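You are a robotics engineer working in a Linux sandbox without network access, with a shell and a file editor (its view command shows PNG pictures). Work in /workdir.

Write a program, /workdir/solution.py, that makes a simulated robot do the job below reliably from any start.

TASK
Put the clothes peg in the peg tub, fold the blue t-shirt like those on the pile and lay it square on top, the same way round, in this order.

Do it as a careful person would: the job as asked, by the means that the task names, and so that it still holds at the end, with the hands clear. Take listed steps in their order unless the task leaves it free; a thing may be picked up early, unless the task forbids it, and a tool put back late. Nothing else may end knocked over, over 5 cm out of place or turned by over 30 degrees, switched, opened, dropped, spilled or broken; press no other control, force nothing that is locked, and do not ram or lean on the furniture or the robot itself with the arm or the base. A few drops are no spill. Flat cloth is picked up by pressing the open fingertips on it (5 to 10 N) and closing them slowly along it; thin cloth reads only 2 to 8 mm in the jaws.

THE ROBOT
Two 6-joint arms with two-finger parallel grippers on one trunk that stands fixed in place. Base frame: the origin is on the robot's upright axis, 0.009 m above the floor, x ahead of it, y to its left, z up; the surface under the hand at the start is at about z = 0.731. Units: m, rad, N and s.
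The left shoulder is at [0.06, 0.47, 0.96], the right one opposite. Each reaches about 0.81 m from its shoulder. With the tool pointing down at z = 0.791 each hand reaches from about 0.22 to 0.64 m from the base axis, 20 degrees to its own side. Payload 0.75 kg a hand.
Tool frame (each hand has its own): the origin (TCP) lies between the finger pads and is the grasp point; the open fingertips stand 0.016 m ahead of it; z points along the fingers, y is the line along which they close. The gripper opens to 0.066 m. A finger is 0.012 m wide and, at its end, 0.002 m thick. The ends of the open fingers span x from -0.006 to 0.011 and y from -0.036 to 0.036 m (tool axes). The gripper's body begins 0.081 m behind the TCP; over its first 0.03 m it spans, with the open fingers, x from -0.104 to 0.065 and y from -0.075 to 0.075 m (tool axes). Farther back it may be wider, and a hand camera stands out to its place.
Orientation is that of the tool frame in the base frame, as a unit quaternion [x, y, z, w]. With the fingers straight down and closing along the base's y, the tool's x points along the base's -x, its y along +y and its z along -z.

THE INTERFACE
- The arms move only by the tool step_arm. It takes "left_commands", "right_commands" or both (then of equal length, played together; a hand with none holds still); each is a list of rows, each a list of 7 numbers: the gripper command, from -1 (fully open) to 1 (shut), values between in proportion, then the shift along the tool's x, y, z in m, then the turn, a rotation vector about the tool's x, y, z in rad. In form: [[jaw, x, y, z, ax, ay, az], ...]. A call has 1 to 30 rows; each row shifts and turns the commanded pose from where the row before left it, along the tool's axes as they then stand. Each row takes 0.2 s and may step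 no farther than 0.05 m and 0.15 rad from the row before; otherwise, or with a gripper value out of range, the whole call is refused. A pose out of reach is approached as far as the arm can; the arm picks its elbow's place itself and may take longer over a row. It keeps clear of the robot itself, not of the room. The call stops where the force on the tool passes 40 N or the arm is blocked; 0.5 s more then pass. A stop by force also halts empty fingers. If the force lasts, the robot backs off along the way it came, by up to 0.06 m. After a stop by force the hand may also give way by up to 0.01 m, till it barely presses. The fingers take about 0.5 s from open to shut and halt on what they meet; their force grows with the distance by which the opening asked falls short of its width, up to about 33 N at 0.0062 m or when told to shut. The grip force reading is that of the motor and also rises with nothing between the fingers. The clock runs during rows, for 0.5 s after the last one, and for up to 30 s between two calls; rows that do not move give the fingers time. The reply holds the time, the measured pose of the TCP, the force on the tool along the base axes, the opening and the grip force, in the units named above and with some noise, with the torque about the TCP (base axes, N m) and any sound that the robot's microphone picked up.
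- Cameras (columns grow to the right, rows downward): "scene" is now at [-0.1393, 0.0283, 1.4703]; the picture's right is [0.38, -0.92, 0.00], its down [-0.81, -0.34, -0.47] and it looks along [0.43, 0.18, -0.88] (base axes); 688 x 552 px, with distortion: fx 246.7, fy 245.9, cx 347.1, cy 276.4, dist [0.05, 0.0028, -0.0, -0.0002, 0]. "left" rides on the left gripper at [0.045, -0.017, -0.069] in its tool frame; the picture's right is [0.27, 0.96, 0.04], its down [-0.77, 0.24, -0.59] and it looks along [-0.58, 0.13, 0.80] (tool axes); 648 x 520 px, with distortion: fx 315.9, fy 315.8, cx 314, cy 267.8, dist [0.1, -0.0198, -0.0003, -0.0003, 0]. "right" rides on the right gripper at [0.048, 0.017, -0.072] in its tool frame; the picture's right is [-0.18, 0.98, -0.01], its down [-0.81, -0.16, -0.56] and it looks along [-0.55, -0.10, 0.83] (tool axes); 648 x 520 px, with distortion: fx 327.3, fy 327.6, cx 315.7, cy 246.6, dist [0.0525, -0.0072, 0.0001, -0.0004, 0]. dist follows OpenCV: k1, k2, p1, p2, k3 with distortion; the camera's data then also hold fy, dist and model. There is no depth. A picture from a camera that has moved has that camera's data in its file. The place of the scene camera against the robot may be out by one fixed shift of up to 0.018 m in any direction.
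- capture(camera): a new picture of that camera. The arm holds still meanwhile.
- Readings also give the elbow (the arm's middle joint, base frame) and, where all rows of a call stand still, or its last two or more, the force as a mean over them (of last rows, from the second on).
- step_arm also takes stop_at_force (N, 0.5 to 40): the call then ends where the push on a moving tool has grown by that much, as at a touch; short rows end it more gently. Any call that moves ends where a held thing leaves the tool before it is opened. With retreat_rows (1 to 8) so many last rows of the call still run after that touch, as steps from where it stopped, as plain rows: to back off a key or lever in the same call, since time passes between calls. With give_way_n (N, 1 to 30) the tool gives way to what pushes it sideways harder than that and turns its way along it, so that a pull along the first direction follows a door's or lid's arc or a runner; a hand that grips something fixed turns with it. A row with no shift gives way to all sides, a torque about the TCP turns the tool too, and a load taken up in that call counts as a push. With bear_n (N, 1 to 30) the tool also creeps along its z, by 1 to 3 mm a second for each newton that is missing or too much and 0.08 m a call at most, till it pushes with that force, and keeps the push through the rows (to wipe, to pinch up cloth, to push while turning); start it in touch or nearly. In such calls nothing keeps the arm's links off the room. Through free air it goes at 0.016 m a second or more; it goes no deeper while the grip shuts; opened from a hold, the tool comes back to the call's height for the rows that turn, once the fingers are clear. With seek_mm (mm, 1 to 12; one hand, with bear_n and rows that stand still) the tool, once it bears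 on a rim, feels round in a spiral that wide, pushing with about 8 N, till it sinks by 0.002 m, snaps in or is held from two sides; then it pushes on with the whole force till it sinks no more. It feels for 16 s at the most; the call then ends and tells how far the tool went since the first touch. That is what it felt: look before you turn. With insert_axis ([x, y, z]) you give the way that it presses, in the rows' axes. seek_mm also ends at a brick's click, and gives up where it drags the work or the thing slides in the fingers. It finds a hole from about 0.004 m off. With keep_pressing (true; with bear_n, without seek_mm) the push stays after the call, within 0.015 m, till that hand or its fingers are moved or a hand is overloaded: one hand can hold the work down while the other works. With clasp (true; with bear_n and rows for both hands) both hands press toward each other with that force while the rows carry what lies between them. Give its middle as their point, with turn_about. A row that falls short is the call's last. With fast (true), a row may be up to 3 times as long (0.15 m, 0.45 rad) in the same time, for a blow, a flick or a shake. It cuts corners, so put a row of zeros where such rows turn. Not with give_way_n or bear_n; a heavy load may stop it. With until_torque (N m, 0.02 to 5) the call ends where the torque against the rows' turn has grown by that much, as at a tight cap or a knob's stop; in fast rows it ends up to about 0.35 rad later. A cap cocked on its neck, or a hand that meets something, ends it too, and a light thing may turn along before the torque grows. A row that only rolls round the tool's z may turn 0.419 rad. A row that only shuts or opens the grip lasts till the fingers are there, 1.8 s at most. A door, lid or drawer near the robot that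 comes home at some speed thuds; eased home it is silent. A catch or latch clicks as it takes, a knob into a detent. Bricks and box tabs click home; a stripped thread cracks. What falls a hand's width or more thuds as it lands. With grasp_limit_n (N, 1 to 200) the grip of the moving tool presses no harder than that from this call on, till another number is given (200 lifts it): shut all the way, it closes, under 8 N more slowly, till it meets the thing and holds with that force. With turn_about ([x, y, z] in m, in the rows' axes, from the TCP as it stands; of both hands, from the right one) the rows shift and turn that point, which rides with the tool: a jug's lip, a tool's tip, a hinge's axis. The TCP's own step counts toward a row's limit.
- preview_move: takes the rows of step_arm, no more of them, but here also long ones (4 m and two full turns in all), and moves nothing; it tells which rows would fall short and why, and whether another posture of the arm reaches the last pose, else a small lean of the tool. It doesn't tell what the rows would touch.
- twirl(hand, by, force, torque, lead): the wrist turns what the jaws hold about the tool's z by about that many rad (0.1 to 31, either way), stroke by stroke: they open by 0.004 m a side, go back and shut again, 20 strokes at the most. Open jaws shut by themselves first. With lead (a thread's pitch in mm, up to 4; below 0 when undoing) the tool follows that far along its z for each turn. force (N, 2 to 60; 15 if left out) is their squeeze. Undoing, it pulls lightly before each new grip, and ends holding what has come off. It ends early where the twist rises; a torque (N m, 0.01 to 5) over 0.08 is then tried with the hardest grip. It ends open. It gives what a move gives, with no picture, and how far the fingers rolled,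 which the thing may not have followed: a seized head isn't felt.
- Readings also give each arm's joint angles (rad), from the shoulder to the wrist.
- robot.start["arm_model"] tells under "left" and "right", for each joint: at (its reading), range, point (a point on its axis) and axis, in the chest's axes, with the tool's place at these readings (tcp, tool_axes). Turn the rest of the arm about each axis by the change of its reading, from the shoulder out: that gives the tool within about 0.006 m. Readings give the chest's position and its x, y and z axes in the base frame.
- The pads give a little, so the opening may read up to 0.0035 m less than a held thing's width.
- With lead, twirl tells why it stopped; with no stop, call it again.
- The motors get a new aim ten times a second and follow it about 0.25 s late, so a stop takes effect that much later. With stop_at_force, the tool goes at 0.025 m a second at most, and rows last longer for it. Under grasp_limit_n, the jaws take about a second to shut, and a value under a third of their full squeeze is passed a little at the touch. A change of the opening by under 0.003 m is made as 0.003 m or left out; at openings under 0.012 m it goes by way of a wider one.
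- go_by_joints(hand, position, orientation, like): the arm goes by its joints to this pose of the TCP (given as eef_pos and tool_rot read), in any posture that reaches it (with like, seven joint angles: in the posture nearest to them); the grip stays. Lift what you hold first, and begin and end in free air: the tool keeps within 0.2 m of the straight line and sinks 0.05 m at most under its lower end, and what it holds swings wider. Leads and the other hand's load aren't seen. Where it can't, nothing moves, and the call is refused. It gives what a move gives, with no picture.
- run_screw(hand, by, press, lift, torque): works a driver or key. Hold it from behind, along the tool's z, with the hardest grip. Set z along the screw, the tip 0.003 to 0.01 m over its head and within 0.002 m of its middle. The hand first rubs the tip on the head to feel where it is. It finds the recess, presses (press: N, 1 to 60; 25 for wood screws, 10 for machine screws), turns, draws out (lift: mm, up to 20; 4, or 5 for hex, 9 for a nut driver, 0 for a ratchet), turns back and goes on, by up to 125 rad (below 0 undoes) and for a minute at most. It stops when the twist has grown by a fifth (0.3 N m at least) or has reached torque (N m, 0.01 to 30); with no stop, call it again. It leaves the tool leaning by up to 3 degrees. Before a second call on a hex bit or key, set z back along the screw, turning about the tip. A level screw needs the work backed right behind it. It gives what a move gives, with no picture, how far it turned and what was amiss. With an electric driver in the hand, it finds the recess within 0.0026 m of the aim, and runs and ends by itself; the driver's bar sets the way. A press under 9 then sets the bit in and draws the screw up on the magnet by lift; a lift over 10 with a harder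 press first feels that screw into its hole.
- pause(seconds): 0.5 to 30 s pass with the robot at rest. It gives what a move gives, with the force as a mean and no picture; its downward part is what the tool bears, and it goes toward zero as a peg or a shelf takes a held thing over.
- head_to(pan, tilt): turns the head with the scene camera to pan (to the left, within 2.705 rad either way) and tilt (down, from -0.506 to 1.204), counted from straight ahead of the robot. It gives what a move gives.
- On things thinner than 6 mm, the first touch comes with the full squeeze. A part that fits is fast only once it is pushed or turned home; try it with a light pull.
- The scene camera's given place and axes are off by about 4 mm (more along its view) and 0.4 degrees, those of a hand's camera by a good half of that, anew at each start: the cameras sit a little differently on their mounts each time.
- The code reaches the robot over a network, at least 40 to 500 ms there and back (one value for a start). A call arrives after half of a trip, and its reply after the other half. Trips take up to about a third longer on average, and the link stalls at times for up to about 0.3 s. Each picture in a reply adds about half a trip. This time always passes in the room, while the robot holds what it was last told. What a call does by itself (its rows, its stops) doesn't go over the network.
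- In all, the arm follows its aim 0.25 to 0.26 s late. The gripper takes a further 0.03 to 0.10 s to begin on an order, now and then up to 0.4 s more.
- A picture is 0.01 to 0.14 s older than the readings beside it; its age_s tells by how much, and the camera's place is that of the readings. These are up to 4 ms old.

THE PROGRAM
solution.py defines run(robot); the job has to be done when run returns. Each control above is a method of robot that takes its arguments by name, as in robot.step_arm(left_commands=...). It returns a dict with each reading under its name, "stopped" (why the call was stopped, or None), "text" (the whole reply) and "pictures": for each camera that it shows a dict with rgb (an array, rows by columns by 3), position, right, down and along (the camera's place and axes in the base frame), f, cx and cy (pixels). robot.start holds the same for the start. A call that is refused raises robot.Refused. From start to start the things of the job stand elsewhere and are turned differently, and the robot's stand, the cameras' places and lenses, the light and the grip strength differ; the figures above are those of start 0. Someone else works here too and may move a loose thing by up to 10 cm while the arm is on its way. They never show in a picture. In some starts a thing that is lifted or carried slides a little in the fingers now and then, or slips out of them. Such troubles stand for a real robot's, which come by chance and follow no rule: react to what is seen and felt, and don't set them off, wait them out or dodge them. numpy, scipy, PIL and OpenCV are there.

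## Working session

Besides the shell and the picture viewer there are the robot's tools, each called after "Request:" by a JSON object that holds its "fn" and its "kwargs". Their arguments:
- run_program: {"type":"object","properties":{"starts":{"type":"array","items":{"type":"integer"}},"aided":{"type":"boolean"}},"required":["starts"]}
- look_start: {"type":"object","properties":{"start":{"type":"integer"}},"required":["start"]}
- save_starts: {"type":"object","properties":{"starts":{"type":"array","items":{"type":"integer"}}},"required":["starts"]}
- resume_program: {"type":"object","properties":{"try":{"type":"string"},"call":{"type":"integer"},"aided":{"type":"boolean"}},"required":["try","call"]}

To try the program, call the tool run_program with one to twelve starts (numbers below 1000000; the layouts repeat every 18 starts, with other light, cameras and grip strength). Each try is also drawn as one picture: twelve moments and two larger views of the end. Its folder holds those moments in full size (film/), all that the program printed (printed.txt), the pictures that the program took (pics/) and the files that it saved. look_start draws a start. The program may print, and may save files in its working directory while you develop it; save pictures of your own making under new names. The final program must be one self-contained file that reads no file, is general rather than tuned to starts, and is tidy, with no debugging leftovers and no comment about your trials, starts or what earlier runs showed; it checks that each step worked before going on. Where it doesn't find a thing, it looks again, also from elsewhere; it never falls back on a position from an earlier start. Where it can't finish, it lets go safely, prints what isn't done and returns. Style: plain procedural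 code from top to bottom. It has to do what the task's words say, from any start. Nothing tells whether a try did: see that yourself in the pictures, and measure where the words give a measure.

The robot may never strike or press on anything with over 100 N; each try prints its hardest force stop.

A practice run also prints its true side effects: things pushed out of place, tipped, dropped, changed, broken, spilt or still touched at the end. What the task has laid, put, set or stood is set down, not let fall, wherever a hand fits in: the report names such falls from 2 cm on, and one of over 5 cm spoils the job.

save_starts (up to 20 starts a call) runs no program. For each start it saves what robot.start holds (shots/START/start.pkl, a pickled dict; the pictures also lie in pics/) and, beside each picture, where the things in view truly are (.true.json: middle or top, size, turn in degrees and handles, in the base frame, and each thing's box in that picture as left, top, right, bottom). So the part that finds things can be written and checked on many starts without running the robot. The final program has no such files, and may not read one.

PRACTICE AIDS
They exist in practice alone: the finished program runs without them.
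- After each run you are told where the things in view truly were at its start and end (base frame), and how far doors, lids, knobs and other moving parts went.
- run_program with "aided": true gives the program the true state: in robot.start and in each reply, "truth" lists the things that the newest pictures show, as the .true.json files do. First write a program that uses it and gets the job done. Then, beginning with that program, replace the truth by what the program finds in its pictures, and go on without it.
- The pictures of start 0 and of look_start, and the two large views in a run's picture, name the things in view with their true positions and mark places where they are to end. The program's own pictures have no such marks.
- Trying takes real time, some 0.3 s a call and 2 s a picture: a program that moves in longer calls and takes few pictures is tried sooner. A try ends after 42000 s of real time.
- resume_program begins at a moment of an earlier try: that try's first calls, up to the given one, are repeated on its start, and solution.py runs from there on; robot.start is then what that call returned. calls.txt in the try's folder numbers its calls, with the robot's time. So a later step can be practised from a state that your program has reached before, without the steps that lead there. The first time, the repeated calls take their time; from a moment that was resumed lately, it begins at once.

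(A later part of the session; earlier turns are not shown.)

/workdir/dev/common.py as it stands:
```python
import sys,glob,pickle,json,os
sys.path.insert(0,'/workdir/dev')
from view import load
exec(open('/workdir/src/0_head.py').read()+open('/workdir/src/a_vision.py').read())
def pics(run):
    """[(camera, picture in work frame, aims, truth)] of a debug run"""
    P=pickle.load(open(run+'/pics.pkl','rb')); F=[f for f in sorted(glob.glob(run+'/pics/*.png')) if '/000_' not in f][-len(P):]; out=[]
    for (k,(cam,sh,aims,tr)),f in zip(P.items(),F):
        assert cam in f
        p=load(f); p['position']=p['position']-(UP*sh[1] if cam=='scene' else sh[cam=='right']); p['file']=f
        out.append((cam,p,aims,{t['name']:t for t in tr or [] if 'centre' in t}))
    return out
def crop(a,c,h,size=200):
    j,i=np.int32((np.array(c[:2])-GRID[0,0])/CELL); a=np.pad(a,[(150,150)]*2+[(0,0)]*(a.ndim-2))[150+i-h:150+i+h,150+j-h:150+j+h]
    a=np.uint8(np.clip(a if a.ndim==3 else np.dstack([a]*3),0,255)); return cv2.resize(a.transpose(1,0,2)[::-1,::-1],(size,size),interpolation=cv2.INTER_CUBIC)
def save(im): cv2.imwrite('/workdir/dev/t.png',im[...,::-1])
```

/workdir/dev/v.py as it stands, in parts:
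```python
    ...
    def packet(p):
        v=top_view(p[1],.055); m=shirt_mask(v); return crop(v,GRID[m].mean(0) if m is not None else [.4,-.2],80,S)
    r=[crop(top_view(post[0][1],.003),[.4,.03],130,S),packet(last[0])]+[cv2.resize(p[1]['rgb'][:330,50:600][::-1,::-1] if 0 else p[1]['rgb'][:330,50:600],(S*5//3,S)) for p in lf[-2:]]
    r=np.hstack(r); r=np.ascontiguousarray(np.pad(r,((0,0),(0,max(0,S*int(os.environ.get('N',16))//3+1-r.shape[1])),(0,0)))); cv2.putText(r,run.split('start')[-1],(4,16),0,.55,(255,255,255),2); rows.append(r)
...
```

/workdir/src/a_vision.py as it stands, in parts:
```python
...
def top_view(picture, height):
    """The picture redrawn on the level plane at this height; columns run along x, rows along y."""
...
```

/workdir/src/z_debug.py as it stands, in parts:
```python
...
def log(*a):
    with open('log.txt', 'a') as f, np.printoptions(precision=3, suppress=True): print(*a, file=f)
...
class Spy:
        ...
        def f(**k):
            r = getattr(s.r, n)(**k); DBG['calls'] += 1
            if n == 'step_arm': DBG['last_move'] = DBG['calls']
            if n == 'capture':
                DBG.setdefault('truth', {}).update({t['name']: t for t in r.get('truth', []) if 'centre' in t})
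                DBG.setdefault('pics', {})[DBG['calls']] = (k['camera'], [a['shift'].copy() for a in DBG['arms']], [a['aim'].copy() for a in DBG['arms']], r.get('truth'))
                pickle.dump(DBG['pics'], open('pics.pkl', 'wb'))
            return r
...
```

```bash
cd /workdir && cat > dev/fit.py <<'E'
import sys,glob,re,numpy as np
np.set_printoptions(precision=0,suppress=True,linewidth=170)
X,Y,R=[],[],[]
for n,run in enumerate(sorted(sum([glob.glob('/workdir/runs/'+a+'*') for a in sys.argv[1:]],[]))):
    u=None
    for l in open(run+'/log.txt'):
        if l.startswith('U '): u=eval(l[2:])
        if l.startswith('TRUE held') and u:
            v=np.array(re.findall(r'-?\d+',l),float); c=v[:8].reshape(4,2); c=np.array([c[np.argmax(c@d)] for d in ((1,-1),(-1,-1),(1,1),(-1,1))])
            if abs(c).max()<175 and c[0,1]<-30: X.append(u); Y.append([*c.ravel(),*v[8:]]); R.append(n)
            else: print('skip',run[-3:],end=' ')
X,Y,R=np.array(X,float),np.array(Y),np.array(R); D=(R[:,None]==np.unique(R))*1.; A=np.hstack([X,D])
B=np.linalg.lstsq(A,Y,rcond=None)[0]; f=lambda t,a:print('%-5s'%t,' '.join('%4.0f'%x for x in a))
print(len(X)); print('      ','   '.join(['FR s,y ','NR s,y ','FL s,y ','NL s,y ','neck   ','hemL   ','hemR   ','cuff1  ','cuff2  ','top']))
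for i in range(X.shape[1]): f('u%d'%i,B[i])
for i,b in enumerate(B[X.shape[1]:]): f('run%d'%np.unique(R)[i],b)
f('sd',np.sqrt(((Y-A@B)**2).sum(0)/(len(A)-A.shape[1])))
E
python3 dev/fit.py 025; python3 - <<'E'
s=open('/workdir/dev/v.py').read()
s=s.replace("r=[crop(top_view(post[0][1],.003),[.4,.03],130,S),packet(last[0])]+[cv2.resize(p[1]['rgb'][:330,50:600][::-1,::-1] if 0 else p[1]['rgb'][:330,50:600],(S*5//3,S)) for p in lf[-2:]]","r=[crop(top_view(post[0][1],.003),[.4,.03],130,S),packet(last[0]),packet(last[-1])]").replace("'N',16","'N',9").replace("'C',1","'C',2").replace("'S',200","'S',230")
open('/workdir/dev/v.py','w').write(s)
E
python3 dev/v.py 025; for d in runs/025*; do echo $d $(grep -E "raise|carry" $d/log.txt | sed 's/.* w //' | tail -2| tr '\n' ' ') $(grep -c '    !' $d/log.txt) $(grep -E "TRUE laid" $d/log.txt | sed 's/own.*top/top/'); grep -E "PILE| push " $d/log.txt | sed -E 's/.*push +t[ 0-9]+//; s/ ln.*//' | tr '\n' ';'; echo; done
```

```text
skip 266 skip 266 skip 266 skip 266 skip 266 35
       FR s,y    NR s,y    FL s,y    NL s,y    neck      hemL      hemR      cuff1     cuff2     top
u0      -1   -2    0    7   -3    3    1    0   -1    1    0    0    4   -4   12    1    1    2    1
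u1       1    2    3    2   -2    3   -0   -1   -1    0   -0   -2    4    4    7   11   -0   -1   -1
u2       2   11   -4   -9   -4    2    1    1   -1   -2    1    2  -16   14  -32    0   -1    6    1
u3     -12   -5   -4   -1    4   -6    0    2   -4   -3   -2   -1   -8    3   -4    4   -9    2    0
u4      -2   -3    1    0    4   -4   -1    1   -1    0    1    4    4  -13    6   -7    1    6    1
u5       6   13    1    3   -2    3   -1   -1   -1   -0    0   -0   -7   13  -11    9    1    0   -0
u6      -1    4    1   -2    4   -6    0    1   -1   -0   -0    1  -10    7  -11    6   -2   -0    2
u7       1    2    0   -2    2   -1   -1    1   -0    0    0    4   -2    0    1   -0   -1    9    1
run0    94  -80 -106  -87  109   62 -101  100   99   14   94   59   58   18   -7   46  -21    7   58
run1    94  -77  -97  -72   98   65  -98  103   97   -8   72   43   58    9  -33   42    1   -5   57
run2    92  -73 -124  -83  113   58 -122   81   95   12   74   53   33   13  -21   53    1  -17   53
run3    96  -68  -99  -72   92   79 -109   81   97   19   90   37   71   -4   -7   49   15  -22   63
run4   108  -84 -103  -92  113   50 -112   78  104   -4   74   33   61    6    3   59   -7  -25   57
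run5    91  -75 -121  -92  110   55 -108   78   96    4   89   42   40    6  -41   47    3  -23   57
run6   113  -77 -128  -87  104   57 -112   83  103   -1   42   30   39   -3   -1   60    5  -20   54
sd       6    7   13   12    8    7    2    2    2    3    2    4   10   10   10    9    3    6    3
runs/025_start252 6.5 6.1 2 TRUE laid [[-84, -107], [100, -74], [94, 96], [-114, 102]] neck [102, 15] top 43
r [400, -187, 11] e [10, -1, 2];PILE [0.413, -0.313] 11.0 white [-1, 7] -3.0;l [394, -131, 16] e [3, 3, 7];PILE [0.417, -0.219] 11.0 white [-2, 9] 0.0;r [399, -202, 16] e [-2, 11, 7];PILE [0.425, -0.289] 9.0 white [-5, 16] 5.0;
runs/025_start253 7.0 7.0 1 TRUE laid [[-128, -60], [104, -69], [86, 95], [-111, 105]] neck [95, -14] top 53
r [390, -177, 16] e [6, -3, 7];PILE [0.395, -0.312] 13.0 white [-1, 8] -2.0;l [368, -133, 12] e [0, -1, 3];PILE [0.409, -0.225] 25.0 white [1, 5] -5.0;r [392, -195, 12] e [-1, 4, 3];PILE [0.431, -0.278] 27.0 white [-12, 28] -5.0;
runs/025_start254 6.3 6.7 1 TRUE laid [[95, -74], [84, 98], [-119, 99], [-125, -91]] neck [96, 7] top 40
r [375, -188, 7] e [-1, 0, -2];PILE [0.37, -0.349] -7.0 white [-2, -2] -3.0;l [382, -146, 13] e [2, 3, 4];PILE [0.398, -0.235] 2.0 white [-2, 3] -1.0;r [383, -244, 18] e [1, 8, 9];PILE [0.386, -0.331] 4.0 white [0, 12] 2.0;
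runs/025_start258 7.4 4.8 0 TRUE laid [[-83, -82], [88, -72], [94, 106], [-103, 96]] neck [102, 13] top 57
r [382, -185, 12] e [5, -1, 3];PILE [0.366, -0.365] -4.0 white [-2, 3] -3.0;l [389, -139, 13] e [2, 1, 4];PILE [0.385, -0.225] 2.0 white [-3, 31] -8.0;r [374, -262, 8] e [-1, 0, -1];PILE [0.389, -0.39] 6.0 white [-2, 34] -8.0;
runs/025_start259 4.2 6.6 2 TRUE laid [[-103, -104], [110, -86], [90, 92], [-116, 80]] neck [107, -5] top 46
r [416, -165, 5] e [-6, 9, -4];PILE [0.49, -0.296] 14.0 white [-1, 9] -3.0;l [431, -107, 16] e [3, 0, 7];PILE [0.47, -0.197] 15.0 white [-2, 9] 0.0;r [459, -200, 9] e [0, 1, 0];PILE [0.498, -0.299] 13.0 white [-1, 9] 0.0;
runs/025_start263 5.4 6.8 17 TRUE laid [[-124, -97], [92, -81], [87, 100], [-105, 85]] neck [97, -1] top 47
r [387, -181, 11] e [5, 1, 2];PILE [0.383, -0.418] 16.0 white [-2, 4] -2.0;l [325, -161, 23] e [0, -3, 14];PILE [0.383, -0.247] 46.0 white [-26, 0] -4.0;r [400, -286, 9] e [0, 2, 0];PILE [0.486, -0.362] 50.0 white [-26, -1] -5.0;
runs/025_start264 3.9 6.0 2 TRUE laid [[-129, -90], [109, -82], [85, 88], [-110, 94]] neck [104, -2] top 43
r [401, -194, 11] e [0, -3, 2];PILE [0.421, -0.323] 6.0 white [0, 5] -3.0;l [405, -141, 17] e [8, 1, 8];PILE [0.416, -0.226] 12.0 white [-2, 12] -1.0;r [424, -241, 9] e [6, -7, 0];PILE [0.446, -0.338] 13.0 white [-1, 12] -1.0;
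runs/025_start266 4.4 4.6 333 TRUE laid [[-9, -43], [40, 192], [-2, 204], [-78, -23]] neck [9, 159] top 64
r [288, -584, 10] e [4, -5, 3];PILE [0.315, -0.41] -16.0 white [-2, -1] -2.0;l [151, -285, 126] e [-62, 125, 117];PILE [0.315, -0.41] -16.0 white [-2, -1] -2.0;r [232, -522, 71] e [-26, -34, 62];PILE [0.315, -0.41] -16.0 white [-2, -1] -2.0;
```

View /workdir/dev/t.png

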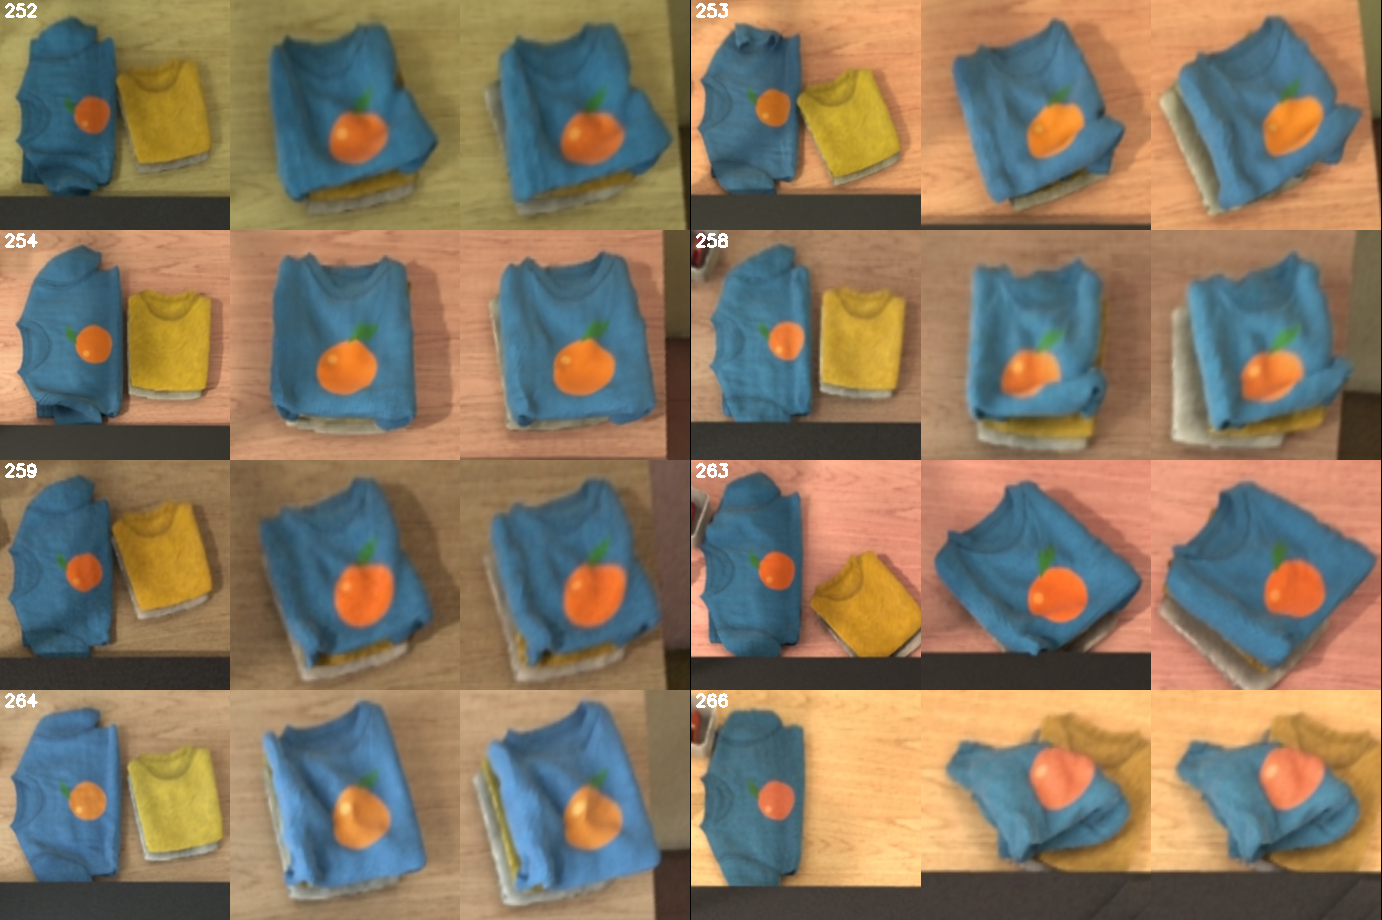

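```bash
cd /workdir && wc -l src/*.py && cat src/0_head.py src/d_fold.py
```

```text
   67 src/0_head.py
  205 src/a_vision.py
  213 src/b_motion.py
  148 src/c_peg.py
  176 src/d_fold.py
   68 src/z_debug.py
  877 total
"""Puts the clothes peg in its tub, folds the blue t-shirt and lays it on the pile."""

import re

import cv2
import numpy as np
from scipy import ndimage, optimize
from scipy.spatial.transform import Rotation

RED, GREEN, BLUE = 0, 1, 2
UP = np.array([0.0, 0.0, 1.0])

CELL = 0.002
GRID = np.stack(np.meshgrid(np.arange(0.10, 0.90, CELL), np.arange(-0.70, 0.70, CELL)), axis=-1)
WORK_AREA = (GRID[..., 0] > 0.22) & (GRID[..., 0] < 0.80) & (np.abs(GRID[..., 1]) < 0.54)

# Left halves of the things' outlines, as (along, across) in metres.
TUB_OUTLINE = np.array([[-0.0545, 0], [-0.0545, 0.04], [-0.049, 0.0455], [0.049, 0.0455], [0.0545, 0.04], [0.0545, 0]])
PILE_OUTLINE = np.array([[-0.109, 0], [-0.105, 0.07], [-0.095, 0.084], [0.088, 0.09], [0.1, 0.065], [0.11, 0.05],
                         [0.097, 0.028], [0.093, 0]])
SHIRT_OUTLINE = np.array([[0, 0], [0, 0.166], [0.265, 0.166], [0.25, 0.203], [0.34, 0.26], [0.405, 0.15],
                          [0.44, 0.072], [0.455, 0.057], [0.435, 0]])
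TUB_HEIGHT, PILE_HEIGHT, CLOTH = 0.04, 0.041, 0.003
PRINT_PLACE = (0.27, 0)
ROUGH_TABLE_HEIGHT = 0.74

UPPER_ARM, FOREARM, HAND, FINGERTIP = 0.3058, 0.3, 0.2157, 0.016
MOST_STRETCH, MOST_SHOULDER_PITCH = 0.591, 1.378
JOINT_FRICTION = np.array([0.004, 0.010, 0.010])
FINGERS_DOWN = Rotation.from_quat([0, 1, 0, 0])
WIDE = 0.066
GRIPPER_BODY = np.array([[x, side * y, z] for x, y in ((0.065, 0.075), (-0.03, 0.075), (-0.104, 0.03))
                         for side in (1, -1) for z in (-0.097, -0.136)])
HEAD_POSE = {"pan": 0.0, "tilt": 0.95}

PEG_GRIP_HEIGHT = 0.005
SHARED_SPOT = np.array([0.4, 0.0])
PILE_WORK_SPOT = np.array([0.385, -0.1])
PILE_WIDTH = 0.189
PUSH_HEIGHT, PUSH_LEAN, PUSH_REACH, MOST_SLANT = 0.007, 30, 0.69, 22
WORK_REACH = 0.78
HALF_FOLD, HALF_FOLD_GRIP = 0.209, 0.14
HALF_FOLD_PATH = ((0.225, 0.29), (0.225, 0.235), (0.19, 0.19), (0.14, 0.175), (0.08, 0.13), (0.03, 0.07), (0, 0.02))
A_IN, A_ACROSS, B_IN, B_ACROSS = 0.022, 0.098, 0.036, 0.1
OPENING, STRETCH, RELEASE, ROLL = 0.06, 0.002, 0.03, 0
SIDE_FOLD_PATH = ((-0.03, 0.08, 0.37, 0, 10), (-0.03, 0.065, 0.32, 0, 10), (-0.008, -0.03, 0.225, 0, 10),
                  (-0.008, -0.115, 0.165, 0, 10), (-0.008, -0.04, 0.145, 0, 8), (-0.008, 0.03, 0.08, 0, 5),
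                  (-0.008, 0.068, 0.028, 0, 0))


def direction(heading):
    return np.array([np.cos(np.radians(heading)), np.sin(np.radians(heading))])


def heading_of(vector):
    return np.degrees(np.arctan2(vector[1], vector[0]))


def turned(points, heading):
    cos, sin = direction(heading)
    return np.asarray(points) @ np.array([[cos, sin], [-sin, cos]])


def mirrored(half_outline):
    return np.vstack([half_outline, half_outline[::-1] * [1, -1]])



# ---------------------------------------------------------------- the pile

def push_pose(pile, goal):
    """Where two fingertips meet the side of the pile's lowest shirt to slide it toward a place, and their way."""
    way = goal - pile["middle"]
    inward = pile["heading"] + 90 * np.sign(turned(way, -pile["heading"])[1])
    slant = np.clip((heading_of(way) - inward + 180) % 360 - 180, -MOST_SLANT, MOST_SLANT)
    course = direction(inward + slant)
    contact = pile["middle"] - course * PILE_WIDTH / 2 / np.cos(np.radians(slant))
    return pose(contact, PUSH_HEIGHT, inward, PUSH_LEAN), course, way @ course


def push_pile(arm, pile, goal):
    """Slides the pile sideways toward a place, as far as the hand reaches."""
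    contact, course, length = push_pose(pile, goal)
    forward = np.array([*course, 0, 0, 0, 0])
    while length > 0 and np.linalg.norm(from_shoulder(arm, contact + length * forward)) > PUSH_REACH:
        length -= 0.005
    begin = contact - 0.045 * forward
    move([arm], [raised(begin, 0.16), raised(begin, 0.02)], opening=WIDE)
    trim(arm)
    move([arm], [begin, contact - 0.02 * forward], step=0.01)
    for _ in range(4):
        # Fingers that sink while they push wedge the pile against the table, so they rise a little instead.
        trim(arm)
        if move([arm], raised(contact + length * forward, 0.002), step=0.015, stop_at_force=12):
            break
        move([arm], np.append(fingertips(arm)[:2], contact[2:]) - 0.015 * forward)
    show("push", [arm])  #DBG
    away = arm["aim"] - [*(0.03 * direction(contact[3])), -0.01, 0, 0, 0]
    move([arm], [away, raised(away, 0.14)])
    park([arm])
    piles([arm, arm])  #DBG


def work_spot(left, pile):
    """The nearest place for the pile in which the left hand reaches beyond its right edge."""
    _, course, _ = push_pose(pile, PILE_WORK_SPOT)
    spots = pile["middle"] + np.outer(np.arange(0, 0.5, 0.005), course)
    farthest = turned((0.06, -0.12), pile["heading"])
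    return min(spots, key=lambda spot: max(np.linalg.norm(from_shoulder(left, spot + farthest)), WORK_REACH))


# ---------------------------------------------------------------- the shirt

def pinch(arms, aims, opening, force):
    """Presses the open fingertips on the cloth and closes them, trying again where they stay empty."""
    move(arms, [[raised(aim, height) for aim in aims] for height in (0.09, 0.03)], opening=opening)
    hands = arms
    for _ in range(4):
        press(hands, force)
        set_jaws(hands, 0)
        show("close", hands)  #DBG
        for arm in hands:
            arm["push"] = 0
        move(hands, [raised(arm["aim"], 0.022) for arm in hands], step=0.01)
        show("raise", hands)  #DBG
        hands = [arm for arm in hands if not holds(arm)]
        if not hands:
            return
        force += 1.5
        set_jaws(hands, opening)
    raise RuntimeError("the cloth could not be pinched up")


def carry(arms, path, step=0.035):
    move(arms, path, step=step)
    show("carry", arms)  #DBG
    if not all(holds(arm) for arm in arms):
        raise RuntimeError("the t-shirt slipped out of a hand")


def hands_on_line(middle, half, height, heading, leans=(0, 0), roll=0):
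    """Poses of the left and the right hand at the ends of a line, closing across it."""
    ends = (middle + side * half * direction(heading) for side in (1, -1))
    return np.array([pose(end, height, heading, lean) + [0, 0, 0, 0, *(roll * direction(heading - 90))]
                     for end, lean in zip(ends, leans)])


def let_go(arms):
    set_jaws(arms, RELEASE)
    apart = 0.02 * direction(arms[0]["aim"][3])
    move(arms, [arm["aim"] + [*(arm["sign"] * apart + 0.03 * direction(arm["aim"][3] + 90) * (ROLL > 0)), 0.08, 0, 0, 0] for arm in arms], step=0.025)
    park(arms)


def fold_in_half(arms, shirt, edge):
    """Lifts the shirt by its middle, turns it a quarter round and lays it down with the collar half on top."""
    middle, heading, half = on_shirt(shirt, (HALF_FOLD, 0)), shirt["heading"] - 90, HALF_FOLD_GRIP
    move(arms, hands_on_line(middle, half + 0.03, 0.18, heading))
    pinch(arms, hands_on_line(middle, half, 0, heading), 0.045, 9)
    half += 0.002
    way_down = [hands_on_line(edge + [0, back], half, height, 0) for back, height in HALF_FOLD_PATH]
    carry(arms, [hands_on_line(middle, half, 0.29, heading), hands_on_line(edge + [0, 0.1], half, 0.3, 20), way_down[0]])
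    carry(arms, way_down[1:], 0.025)
    set_jaws(arms, 0.03)
    rise(arms, 0.07)
    park(arms)


def fold_sides_onto_pile(arms, shirt, pile):
    """Hangs the halved shirt from a side's fold line and lays it to and fro on the pile, so both sides end below."""
    at_shoulder, at_fold = on_shirt(shirt, [(2 * HALF_FOLD - A_IN, A_ACROSS), (HALF_FOLD + B_IN, B_ACROSS)])
    middle, heading = (at_shoulder + at_fold) / 2, heading_of(at_shoulder - at_fold)
    half = np.linalg.norm(at_shoulder - at_fold) / 2
    move(arms, hands_on_line(middle, half + 0.05, 0.18, heading, (-5, 22)))
    pinch(arms, hands_on_line(middle, half, 0, heading, (-5, 22)), OPENING, 11)
    half += STRETCH

    carry(arms, [hands_on_line(middle, half, 0.06, heading, (-5, 22)),
                 hands_on_line(middle + [0.04, -0.01], half, 0.26, heading, (0, 28)),
                 hands_on_line(middle + [0.07, -0.04], half, 0.41, 65, (0, 30))])
    lay(arms, pile, half)
    let_go(arms)


def over_pile(pile, half, along, across, height, turn, slope):
    point = pile["middle"] + turned((along, across), pile["heading"])
    run, climb = half * direction(slope)
    poses = hands_on_line(point, run, PILE_HEIGHT + height, pile["heading"] + turn, (0, 28))
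    return [raised(poses[0], -climb), raised(poses[1], climb)]


def lay(arms, pile, half):
    carry(arms, over_pile(pile, half, *SIDE_FOLD_PATH[0]))
    carry(arms, [over_pile(pile, half, *place) for place in SIDE_FOLD_PATH[1:4]], 0.025)
    carry(arms, [over_pile(pile, half, *place) for place in SIDE_FOLD_PATH[4:]], 0.025)
    verdict(arms, "held")  #DBG


def fold_shirt(arms):
    left, right = arms
    home = seek(arms, "pile", find_pile)
    shirt = seek(arms, "blue t-shirt", lambda picture: find_shirt(picture, SHIRT_OUTLINE))
    spot = work_spot(left, home)
    edge = np.array([0.4, (spot + turned(mirrored(PILE_OUTLINE), home["heading"]))[:, 1].max() + 0.035])
    log("shirt", shirt["hem"].round(3), *(round(shirt[k], 2) for k in ("heading", "scale", "match")), "spot", spot, "edge", edge)  #DBG
    fold_in_half(arms, shirt, edge)
    push_pile(right, seek(arms, "pile", find_pile), spot)
    mark(arms, "half", home)  #DBG
    lay_on_pile(arms, home)


def lay_on_pile(arms, home):
    left, right = arms
    pile = seek(arms, "pile", find_pile)
    shirt = seek(arms, "blue t-shirt", lambda picture: find_shirt(picture, halved_outline()))
    log("pile", pile["middle"].round(3), pile["heading"], "home", home["middle"].round(3), home["heading"])  #DBG
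    log("halved", on_shirt(shirt, (0.435, 0)), *(round(shirt[k], 2) for k in ("heading", "scale", "match")), DBG.get("truth", {}).get("blue t-shirt", {}).get("neck"))  #DBG
    fold_sides_onto_pile(arms, shirt, pile)
    verdict(arms, 'laid')  #DBG
    mark(arms, "laid", (home, pile))  #DBG
    packet = seek(arms, "folded t-shirt", find_packet)
    offset, twist = turned(pile["middle"] - packet["middle"], -packet["heading"]), pile["heading"] - packet["heading"]
    push_pile(left, pile, home["middle"])
    packet = seek(arms, "folded t-shirt", find_packet)
    pile = {"middle": packet["middle"] + turned(offset, packet["heading"]), "heading": packet["heading"] + twist}
    push_pile(right, pile, home["middle"] + [np.clip(0.325 - home["middle"][0], 0, 0.015), 0])
    verdict(arms, 'end')  #DBG


def run(robot):
    arms = [new_arm(robot, "left"), new_arm(robot, "right")]
    try:
        robot.head_to(**HEAD_POSE)
        park(arms)
        for arm in arms[::-1]:
            calibrate(arm, arms)
            park([arm])
        put_peg_in_tub(arms)
        mark(arms, "peg", None)  #DBG
        fold_shirt(arms)
    except RuntimeError as trouble:
        print("Not done:", trouble)
        log("FAILED", trouble)  #DBG
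```

```bash
cd /workdir && cat src/b_motion.py src/z_debug.py dev/b.py
```

```text
# ---------------------------------------------------------------- moving
# A pose is [x, y, z, yaw, lean_x, lean_y]: the middle of the fingertips as the scene camera places it, with z
# counted from the table, then the hand's turn about the vertical and the lean of its fingers in degrees.

def pose(point, height, yaw=0.0, lean=0.0):
    return np.array([point[0], point[1], height, yaw, *(lean * direction(yaw))])


def raised(aim, by):
    return aim + [0, 0, by, 0, 0, 0]


def rotation_of(aim):
    lean = Rotation.from_rotvec(np.radians([aim[5], -aim[4], 0]))
    return lean * Rotation.from_rotvec(np.radians([0, 0, aim[3]])) * FINGERS_DOWN


def from_shoulder(arm, point):
    return point[:2] + arm["shift"][:2] - arm["shoulder"][:2]


def wrist_of(arm, aims):
    """The wrist's place, counted from the shoulder."""
    lean = np.radians(aims[..., 4:])
    angle = np.linalg.norm(lean, axis=-1, keepdims=True)
    fingers = np.concatenate([lean * np.sinc(angle / np.pi), -np.cos(angle)], axis=-1)
    return aims[..., :3] + arm["shift"] - HAND * fingers - arm["shoulder"]


def joint_angles(wrist):
    """The arm's swing, the upper arm's pitch from the vertical and the elbow's bend."""
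    span = np.linalg.norm(wrist, axis=-1)
    at_shoulder = np.arccos(np.clip((UPPER_ARM ** 2 + span ** 2 - FOREARM ** 2) / (2 * UPPER_ARM * span), -1, 1))
    at_elbow = np.arccos(np.clip((UPPER_ARM ** 2 + FOREARM ** 2 - span ** 2) / (2 * UPPER_ARM * FOREARM), -1, 1))
    swing = np.arctan2(wrist[..., 1], wrist[..., 0])
    return np.stack([swing, np.arccos(wrist[..., 2] / span) - at_shoulder, np.pi - at_elbow], axis=-1)


def reachable(arm, aims):
    wrist = wrist_of(arm, aims)
    return (np.linalg.norm(wrist, axis=-1) < MOST_STRETCH) & (joint_angles(wrist)[..., 1] < MOST_SHOULDER_PITCH)


def into_reach(arm, aim):
    """The pose, leaning away from the shoulder as far as the reach demands, and drawn in if that is not enough."""
    outward = direction(heading_of(from_shoulder(arm, aim)))
    options = aim + np.outer(np.arange(0, 85, 0.5), [0, 0, 0, 0, *outward])
    for _ in range(100):
        if reachable(arm, options).any():
            return options[np.argmax(reachable(arm, options))]
        options[:, :2] -= 0.003 * outward
        if _ == 2: log("    ! drawn in", arm["side"], aim.round(3))  #DBG
    return aim


def command_for(arm, aim):
    """The TCP pose to ask for, so that the soft joints come to rest at this pose and press as wanted."""
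    aim = into_reach(arm, aim)
    rotation, tip, wrist = rotation_of(aim), aim[:3] + arm["shift"] - arm["shoulder"], wrist_of(arm, aim)
    angles = joint_angles(wrist)
    arm["slack"] = np.clip(arm["slack"] + (angles - arm.get("angles", angles)) / 0.008, -1, 1)
    arm["angles"] = angles
    outward = np.array([np.cos(angles[0]), np.sin(angles[0]), 0])
    sideways = np.cross(UP, outward)
    elbow = UPPER_ARM * (np.sin(angles[1]) * outward + np.cos(angles[1]) * UP)
    upper_lever, fore_lever = elbow @ outward, (wrist - elbow) @ outward
    extra = JOINT_FRICTION * arm["slack"] - [0, 0.048 * upper_lever + 0.04 * fore_lever, 0.048 * fore_lever]
    extra += arm["push"] * np.array([0, tip @ outward / 265, (tip - elbow) @ outward / 227])
    position = tip - rotation.apply(UP * FINGERTIP)
    for pivot, vector in ((wrist, np.cross(UP, tip - wrist) * arm["push"] / 100), (elbow, sideways * extra[2]),
                          (0, sideways * extra[1] + UP * extra[0])):
        turn = Rotation.from_rotvec(vector)
        position, rotation = pivot + turn.apply(position - pivot), turn * rotation
    return position + arm["shoulder"], rotation


def reading(arm, name):
    return np.array(arm["reply"][f"{arm['side']}_{name}"])


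def tool_pose(arm):
    return reading(arm, "eef_pos"), Rotation.from_quat(reading(arm, "tool_rot"))


def fingertips(arm):
    position, rotation = tool_pose(arm)
    return position + rotation.apply(UP * FINGERTIP) - arm["shift"]


def holds(arm):
    return reading(arm, "gripper_width") > 0.0008


def new_arm(robot, side):
    sign = 1 if side == "left" else -1
    arm = {"robot": robot, "side": side, "sign": sign, "shoulder": np.array([0.06, 0.47 * sign, 0.96]),
           "shift": UP * ROUGH_TABLE_HEIGHT, "reply": robot.start, "opening": WIDE, "slack": 0, "push": 0}
    arm["aim"] = np.append(fingertips(arm), [0, 0, 0])
    arm["command"] = command_for(arm, arm["aim"])[0], FINGERS_DOWN
    return arm


def rows_to(arms, aims):
    """The rows, as many for each hand, that take the commanded poses on to these aims."""
    goals = [command_for(arm, aim) for arm, aim in zip(arms, aims)]
    shifts = [goal[0] - arm["command"][0] for arm, goal in zip(arms, goals)]
    turns = [(arm["command"][1].inv() * goal[1]).as_rotvec() for arm, goal in zip(arms, goals)]
    count = 1 + int(max(np.linalg.norm(shifts, axis=1).max() / 0.0495, np.linalg.norm(turns, axis=1).max() / 0.149))
    rows = []
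    for arm, goal, shift, turn in zip(arms, goals, shifts, turns):
        axes = arm["command"][1] * Rotation.from_rotvec(np.outer(np.arange(count) / count, turn))
        jaw = float(np.clip(1 - 2 * arm["opening"] / WIDE, -1, 1))
        rows.append([[jaw, *step, *(turn / count).tolist()] for step in axes.inv().apply(shift / count).tolist()])
        arm["command"] = goal
    return list(zip(*rows))


def move(arms, path, step=0.04, opening=None, **guard):
    """Takes the hands along a path with a pose for each in every entry; tells whether the guard let them finish."""
    aims, last = [], np.array([arm["aim"] for arm in arms])
    for goal in np.reshape(path, (-1, len(arms), 6)):
        change = goal - last
        count = max(np.linalg.norm(change[:, :3], axis=1).max() / step, np.linalg.norm(change[:, 3:], axis=1).max() / 7)
        aims += list(np.linspace(last, goal, int(count) + 2)[1:])
        last = goal
    for arm in arms:
        arm["opening"] = arm["opening"] if opening is None else opening
    done, setbacks = 0, 0
    while done < len(aims):
        rows, reached = [], []
        while done < len(aims) and len(rows) < 24:
            new_rows = rows_to(arms, aims[done])
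            done += 1
            rows, reached = rows + new_rows, reached + [done] * len(new_rows)
        commands = {f"{arm['side']}_commands": [row[k] for row in rows[:30]] for k, arm in enumerate(arms)}
        reply = arms[0]["robot"].step_arm(**commands, **guard)
        cut_short = re.search(r"(stopped in|out of reach.*?) row (\d+)", reply["text"])
        if cut_short:
            done, setbacks = reached[max(0, min(int(cut_short[2]), len(rows)) - 1)], setbacks + 1
        for arm, aim in zip(arms, aims[done - 1]):
            arm["reply"], arm["aim"] = reply, aim
            if reply["stopped"]:
                arm["command"] = tool_pose(arm)
            elif cut_short or len(rows) > 30:
                arm["command"] = command_for(arm, aim)
                trim(arm, 1.0)
        note(arms, reply)  #DBG
        if guard and reply["stopped"]:
            return False
        if setbacks > 6 or re.search("force on the tool passed|was blocked", reply["text"]):
            raise RuntimeError("an arm could not go its way")
    return True


def trim(arm, turn_share=0.3):
    """Makes the next move good for what the hand now lacks of its aim."""
    aim = into_reach(arm, arm["aim"])
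    turn = Rotation.from_rotvec((tool_pose(arm)[1] * rotation_of(aim).inv()).as_rotvec() * turn_share)
    arm["command"] = arm["command"][0] + fingertips(arm) - aim[:3], turn * arm["command"][1]


def set_jaws(arms, opening):
    move(arms, [arm["aim"] for arm in arms], opening=opening)


def rise(arms, by):
    for arm in arms:
        arm["push"] = 0
    move(arms, [raised(arm["aim"], by) for arm in arms])


def press(arms, force):
    """Lowers the hovering hands, and rolls them, until both fingertips of each share about this force."""
    for arm in arms:
        free_force, free_moment = np.clip(reading(arm, "ft_force")[2], -1, 3), reading(arm, "moment")
        trim(arm)
        arm["push"], yaw, gain, roll = 0.7 * force, arm["aim"][3], 1.2, 0
        move([arm], raised(arm["aim"], 0.008 - arm["aim"][2]), step=0.01)
        trace = []  #DBG
        for _ in range(16):
            load = reading(arm, "ft_force")[2] - free_force
            uneven = (reading(arm, "moment") - free_moment)[:2] @ direction(yaw) / (max(load, 8) * arm["opening"] / 2)
            gain *= 0.5 if roll * uneven < 0 else 1
            roll = gain * np.sign(uneven) if load > 3 and abs(uneven) > 0.45 else 0
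            sink = 0.003 if load < 0.4 * force else 0.0015 if load < 0.8 * force else 0
            if load > 3: trace.append("%.0f/%.1f" % (load, uneven))  #DBG
            if not roll and not sink:
                break
            move([arm], arm["aim"] + [0, 0, -sink, 0, *(roll * direction(yaw + 90))])
        show("press", [arm], *trace)  #DBG
        if load < 0.4 * force:
            raise RuntimeError("the fingers did not find the table")


def park(arms):
    """Takes the hands up and out of the scene camera's view."""
    homes = [pose((0.36, 0.51 * arm["sign"]), 0.25) for arm in arms]
    ways = [0.75 * arm["aim"] + 0.25 * home for arm, home in zip(arms, homes)]
    move(arms, [[raised(way, max(0, 0.2 - way[2])) for way in ways], homes], step=0.047)


def capture(arm):
    """A picture from the hand's camera, placed in the frame of the poses."""
    picture = arm["robot"].capture(camera=arm["side"])["pictures"][arm["side"]]
    return {**picture, "position": picture["position"] - arm["shift"]}


def look(arms):
    """A picture from the scene camera, placed in the frame of the poses."""
    picture = arms[0]["robot"].capture(camera="scene")["pictures"]["scene"]
    return {**picture, "position": picture["position"] - UP * arms[1]["shift"]}




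import os, pickle, time, traceback
START = int(os.getcwd().split('start')[-1]); DBG = {'calls': 0}
mm = lambda a: np.round(np.array(a, float) * 1000).astype(int).tolist()
def log(*a):
    with open('log.txt', 'a') as f, np.printoptions(precision=3, suppress=True): print(*a, file=f)
def show(tag, arms, *extra):
    for a in arms:
        aim = into_reach(a, a['aim'])
        log('%3d %-6s t%3.0f %s' % (DBG['calls'], tag, a['reply']['time_s'], a['side'][0]), mm(fingertips(a)), 'e', mm(fingertips(a) - a['aim'][:3]), 'ln%.0f' % np.linalg.norm(aim[4:]), 'Fz', reading(a, 'ft_force')[2], 'mx%.2f' % tool_pose(a)[1].inv().apply(reading(a, 'moment'))[0], 'w %.1f' % (1000 * reading(a, 'gripper_width')), *extra)
def note(arms, r):
    for l in r['text'].split('\n'):
        if not l.startswith(('left_', 'right_', 'chest', 'head', 'time_s', 'left joints', 'right joints', 'stops so far')):
            log('    !', DBG['calls'], l.replace('out of reach, approached as far as the arm can', 'short')); show('!', arms)
def mark(arms, name, data):
    pickle.dump((DBG['last_move'], [{k: v for k, v in a.items() if k not in ('robot', 'reply')} for a in arms], data), open(name + '.pkl', 'wb'))
    log('mark', name, DBG['last_move'], 't', arms[0]['reply']['time_s'], 'wall', round(time.time() - DBG['t0']))
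    if name == globals().get('STOP'): raise SystemExit
def peek(arms):
    look(arms)
def hang(arms):
    look(arms); t = DBG.get('truth', {}).get('blue t-shirt')
    if t:
        a, b = [fingertips(a) + a['shift'] for a in arms]; c, h = (a + b) / 2, heading_of(a - b) - 90
        f = lambda q: mm(np.concatenate([turned((np.array(q) - c)[..., :2], -h), (np.array(q) - c)[..., 2:]], -1))
        log('HANG', f(t['corners']), 'own', f(t['own_corners']))
def piles(arms):
    look(arms); T = DBG.get('truth', {}); y, w = T.get('folded yellow t-shirt'), T.get('folded white t-shirt')
    if y and w: log('PILE', y['centre'][:2], y['yaw'] + 90, 'white', mm(np.subtract(w['centre'], y['centre'])[:2]), w['yaw'] - y['yaw'])
def verdict(arms, tag):
    if tag == 'laid':
        p = np.array(DBG['truth'].get('folded yellow t-shirt', {'centre': [.36, -.11]})['centre'][:2])
        move(arms, [pose(p + [-.02, .17], 0.1, -90, 25), pose(p + [-.02, -.17], 0.1, 90, 25)], opening=WIDE); capture(arms[0]); capture(arms[1]); park(arms)
    look(arms); T = DBG.get('truth', {}); t, p = T.get('blue t-shirt'), T.get('folded yellow t-shirt')
    if t and p:
        f = lambda q: mm(turned(np.array(q)[..., :2] - p['centre'][:2], -p['yaw'] - 90))
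        log('TRUE', tag, f(t['corners']), 'neck', f(t['neck']), 'own', f(t['own_corners']), 'top', mm(t['top_z'] - p['foot_top_z'][1]))
class Spy:
    def __init__(s, r): s.r, s.start, s.Refused = r, r.start, r.Refused
    def __getattr__(s, n):
        def f(**k):
            r = getattr(s.r, n)(**k); DBG['calls'] += 1
            if n == 'step_arm': DBG['last_move'] = DBG['calls']
            if n == 'capture':
                DBG.setdefault('truth', {}).update({t['name']: t for t in r.get('truth', []) if 'centre' in t})
                DBG.setdefault('pics', {})[DBG['calls']] = (k['camera'], [a['shift'].copy() for a in DBG['arms']], [a['aim'].copy() for a in DBG['arms']], r.get('truth'))
                pickle.dump(DBG['pics'], open('pics.pkl', 'wb'))
            return r
        return f
real_run, real_new_arm = run, new_arm
def new_arm(robot, side):
    DBG.setdefault('arms', []).append(real_new_arm(robot, side)); return DBG['arms'][-1]
def run(robot):
    DBG['t0'] = time.time(); robot = Spy(robot)
    globals().update(VARIANTS.get(START, {})); log('variant', VARIANTS.get(START))
    try:
        if STATE:
            DBG['calls'], arms, data = pickle.loads(STATE); DBG['arms'] = arms
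            for a in arms: a.update(robot=robot, reply=robot.start)
            resumed(arms, data)
        else:
            real_run(robot)
    except SystemExit: pass
    except Exception: log('CRASH', traceback.format_exc()[-700:])
    log('end wall', round(time.time() - DBG['t0']))
    if globals().get('TURN_AWAY', True):
        robot.capture(camera='scene'); robot.head_to(pan=2.5, tilt=0); robot.capture(camera='scene')
"""b.py [final] | [exp.py [RUNDIR MARK]] : src/* -> solution.py"""
import sys,glob,re,pickle
a=sys.argv[1:]; s=''.join(open(f).read() for f in sorted(glob.glob('/workdir/src/[0a-y]_*.py')))
if a==['final']:
    s=''.join(l for l in s.splitlines(True) if '#DBG' not in l)
else:
    st=open(f'{a[1]}/{a[2]}.pkl','rb').read() if len(a)>2 else None
    if st: print('resume at call',pickle.loads(st)[0])
    s+=open('/workdir/src/z_debug.py').read()+'\nVARIANTS={}\nSTATE=%r\n'%st+(open(a[0]).read() if a else '')
open('/workdir/solution.py','w').write(s); compile(s,'solution.py','exec')
```

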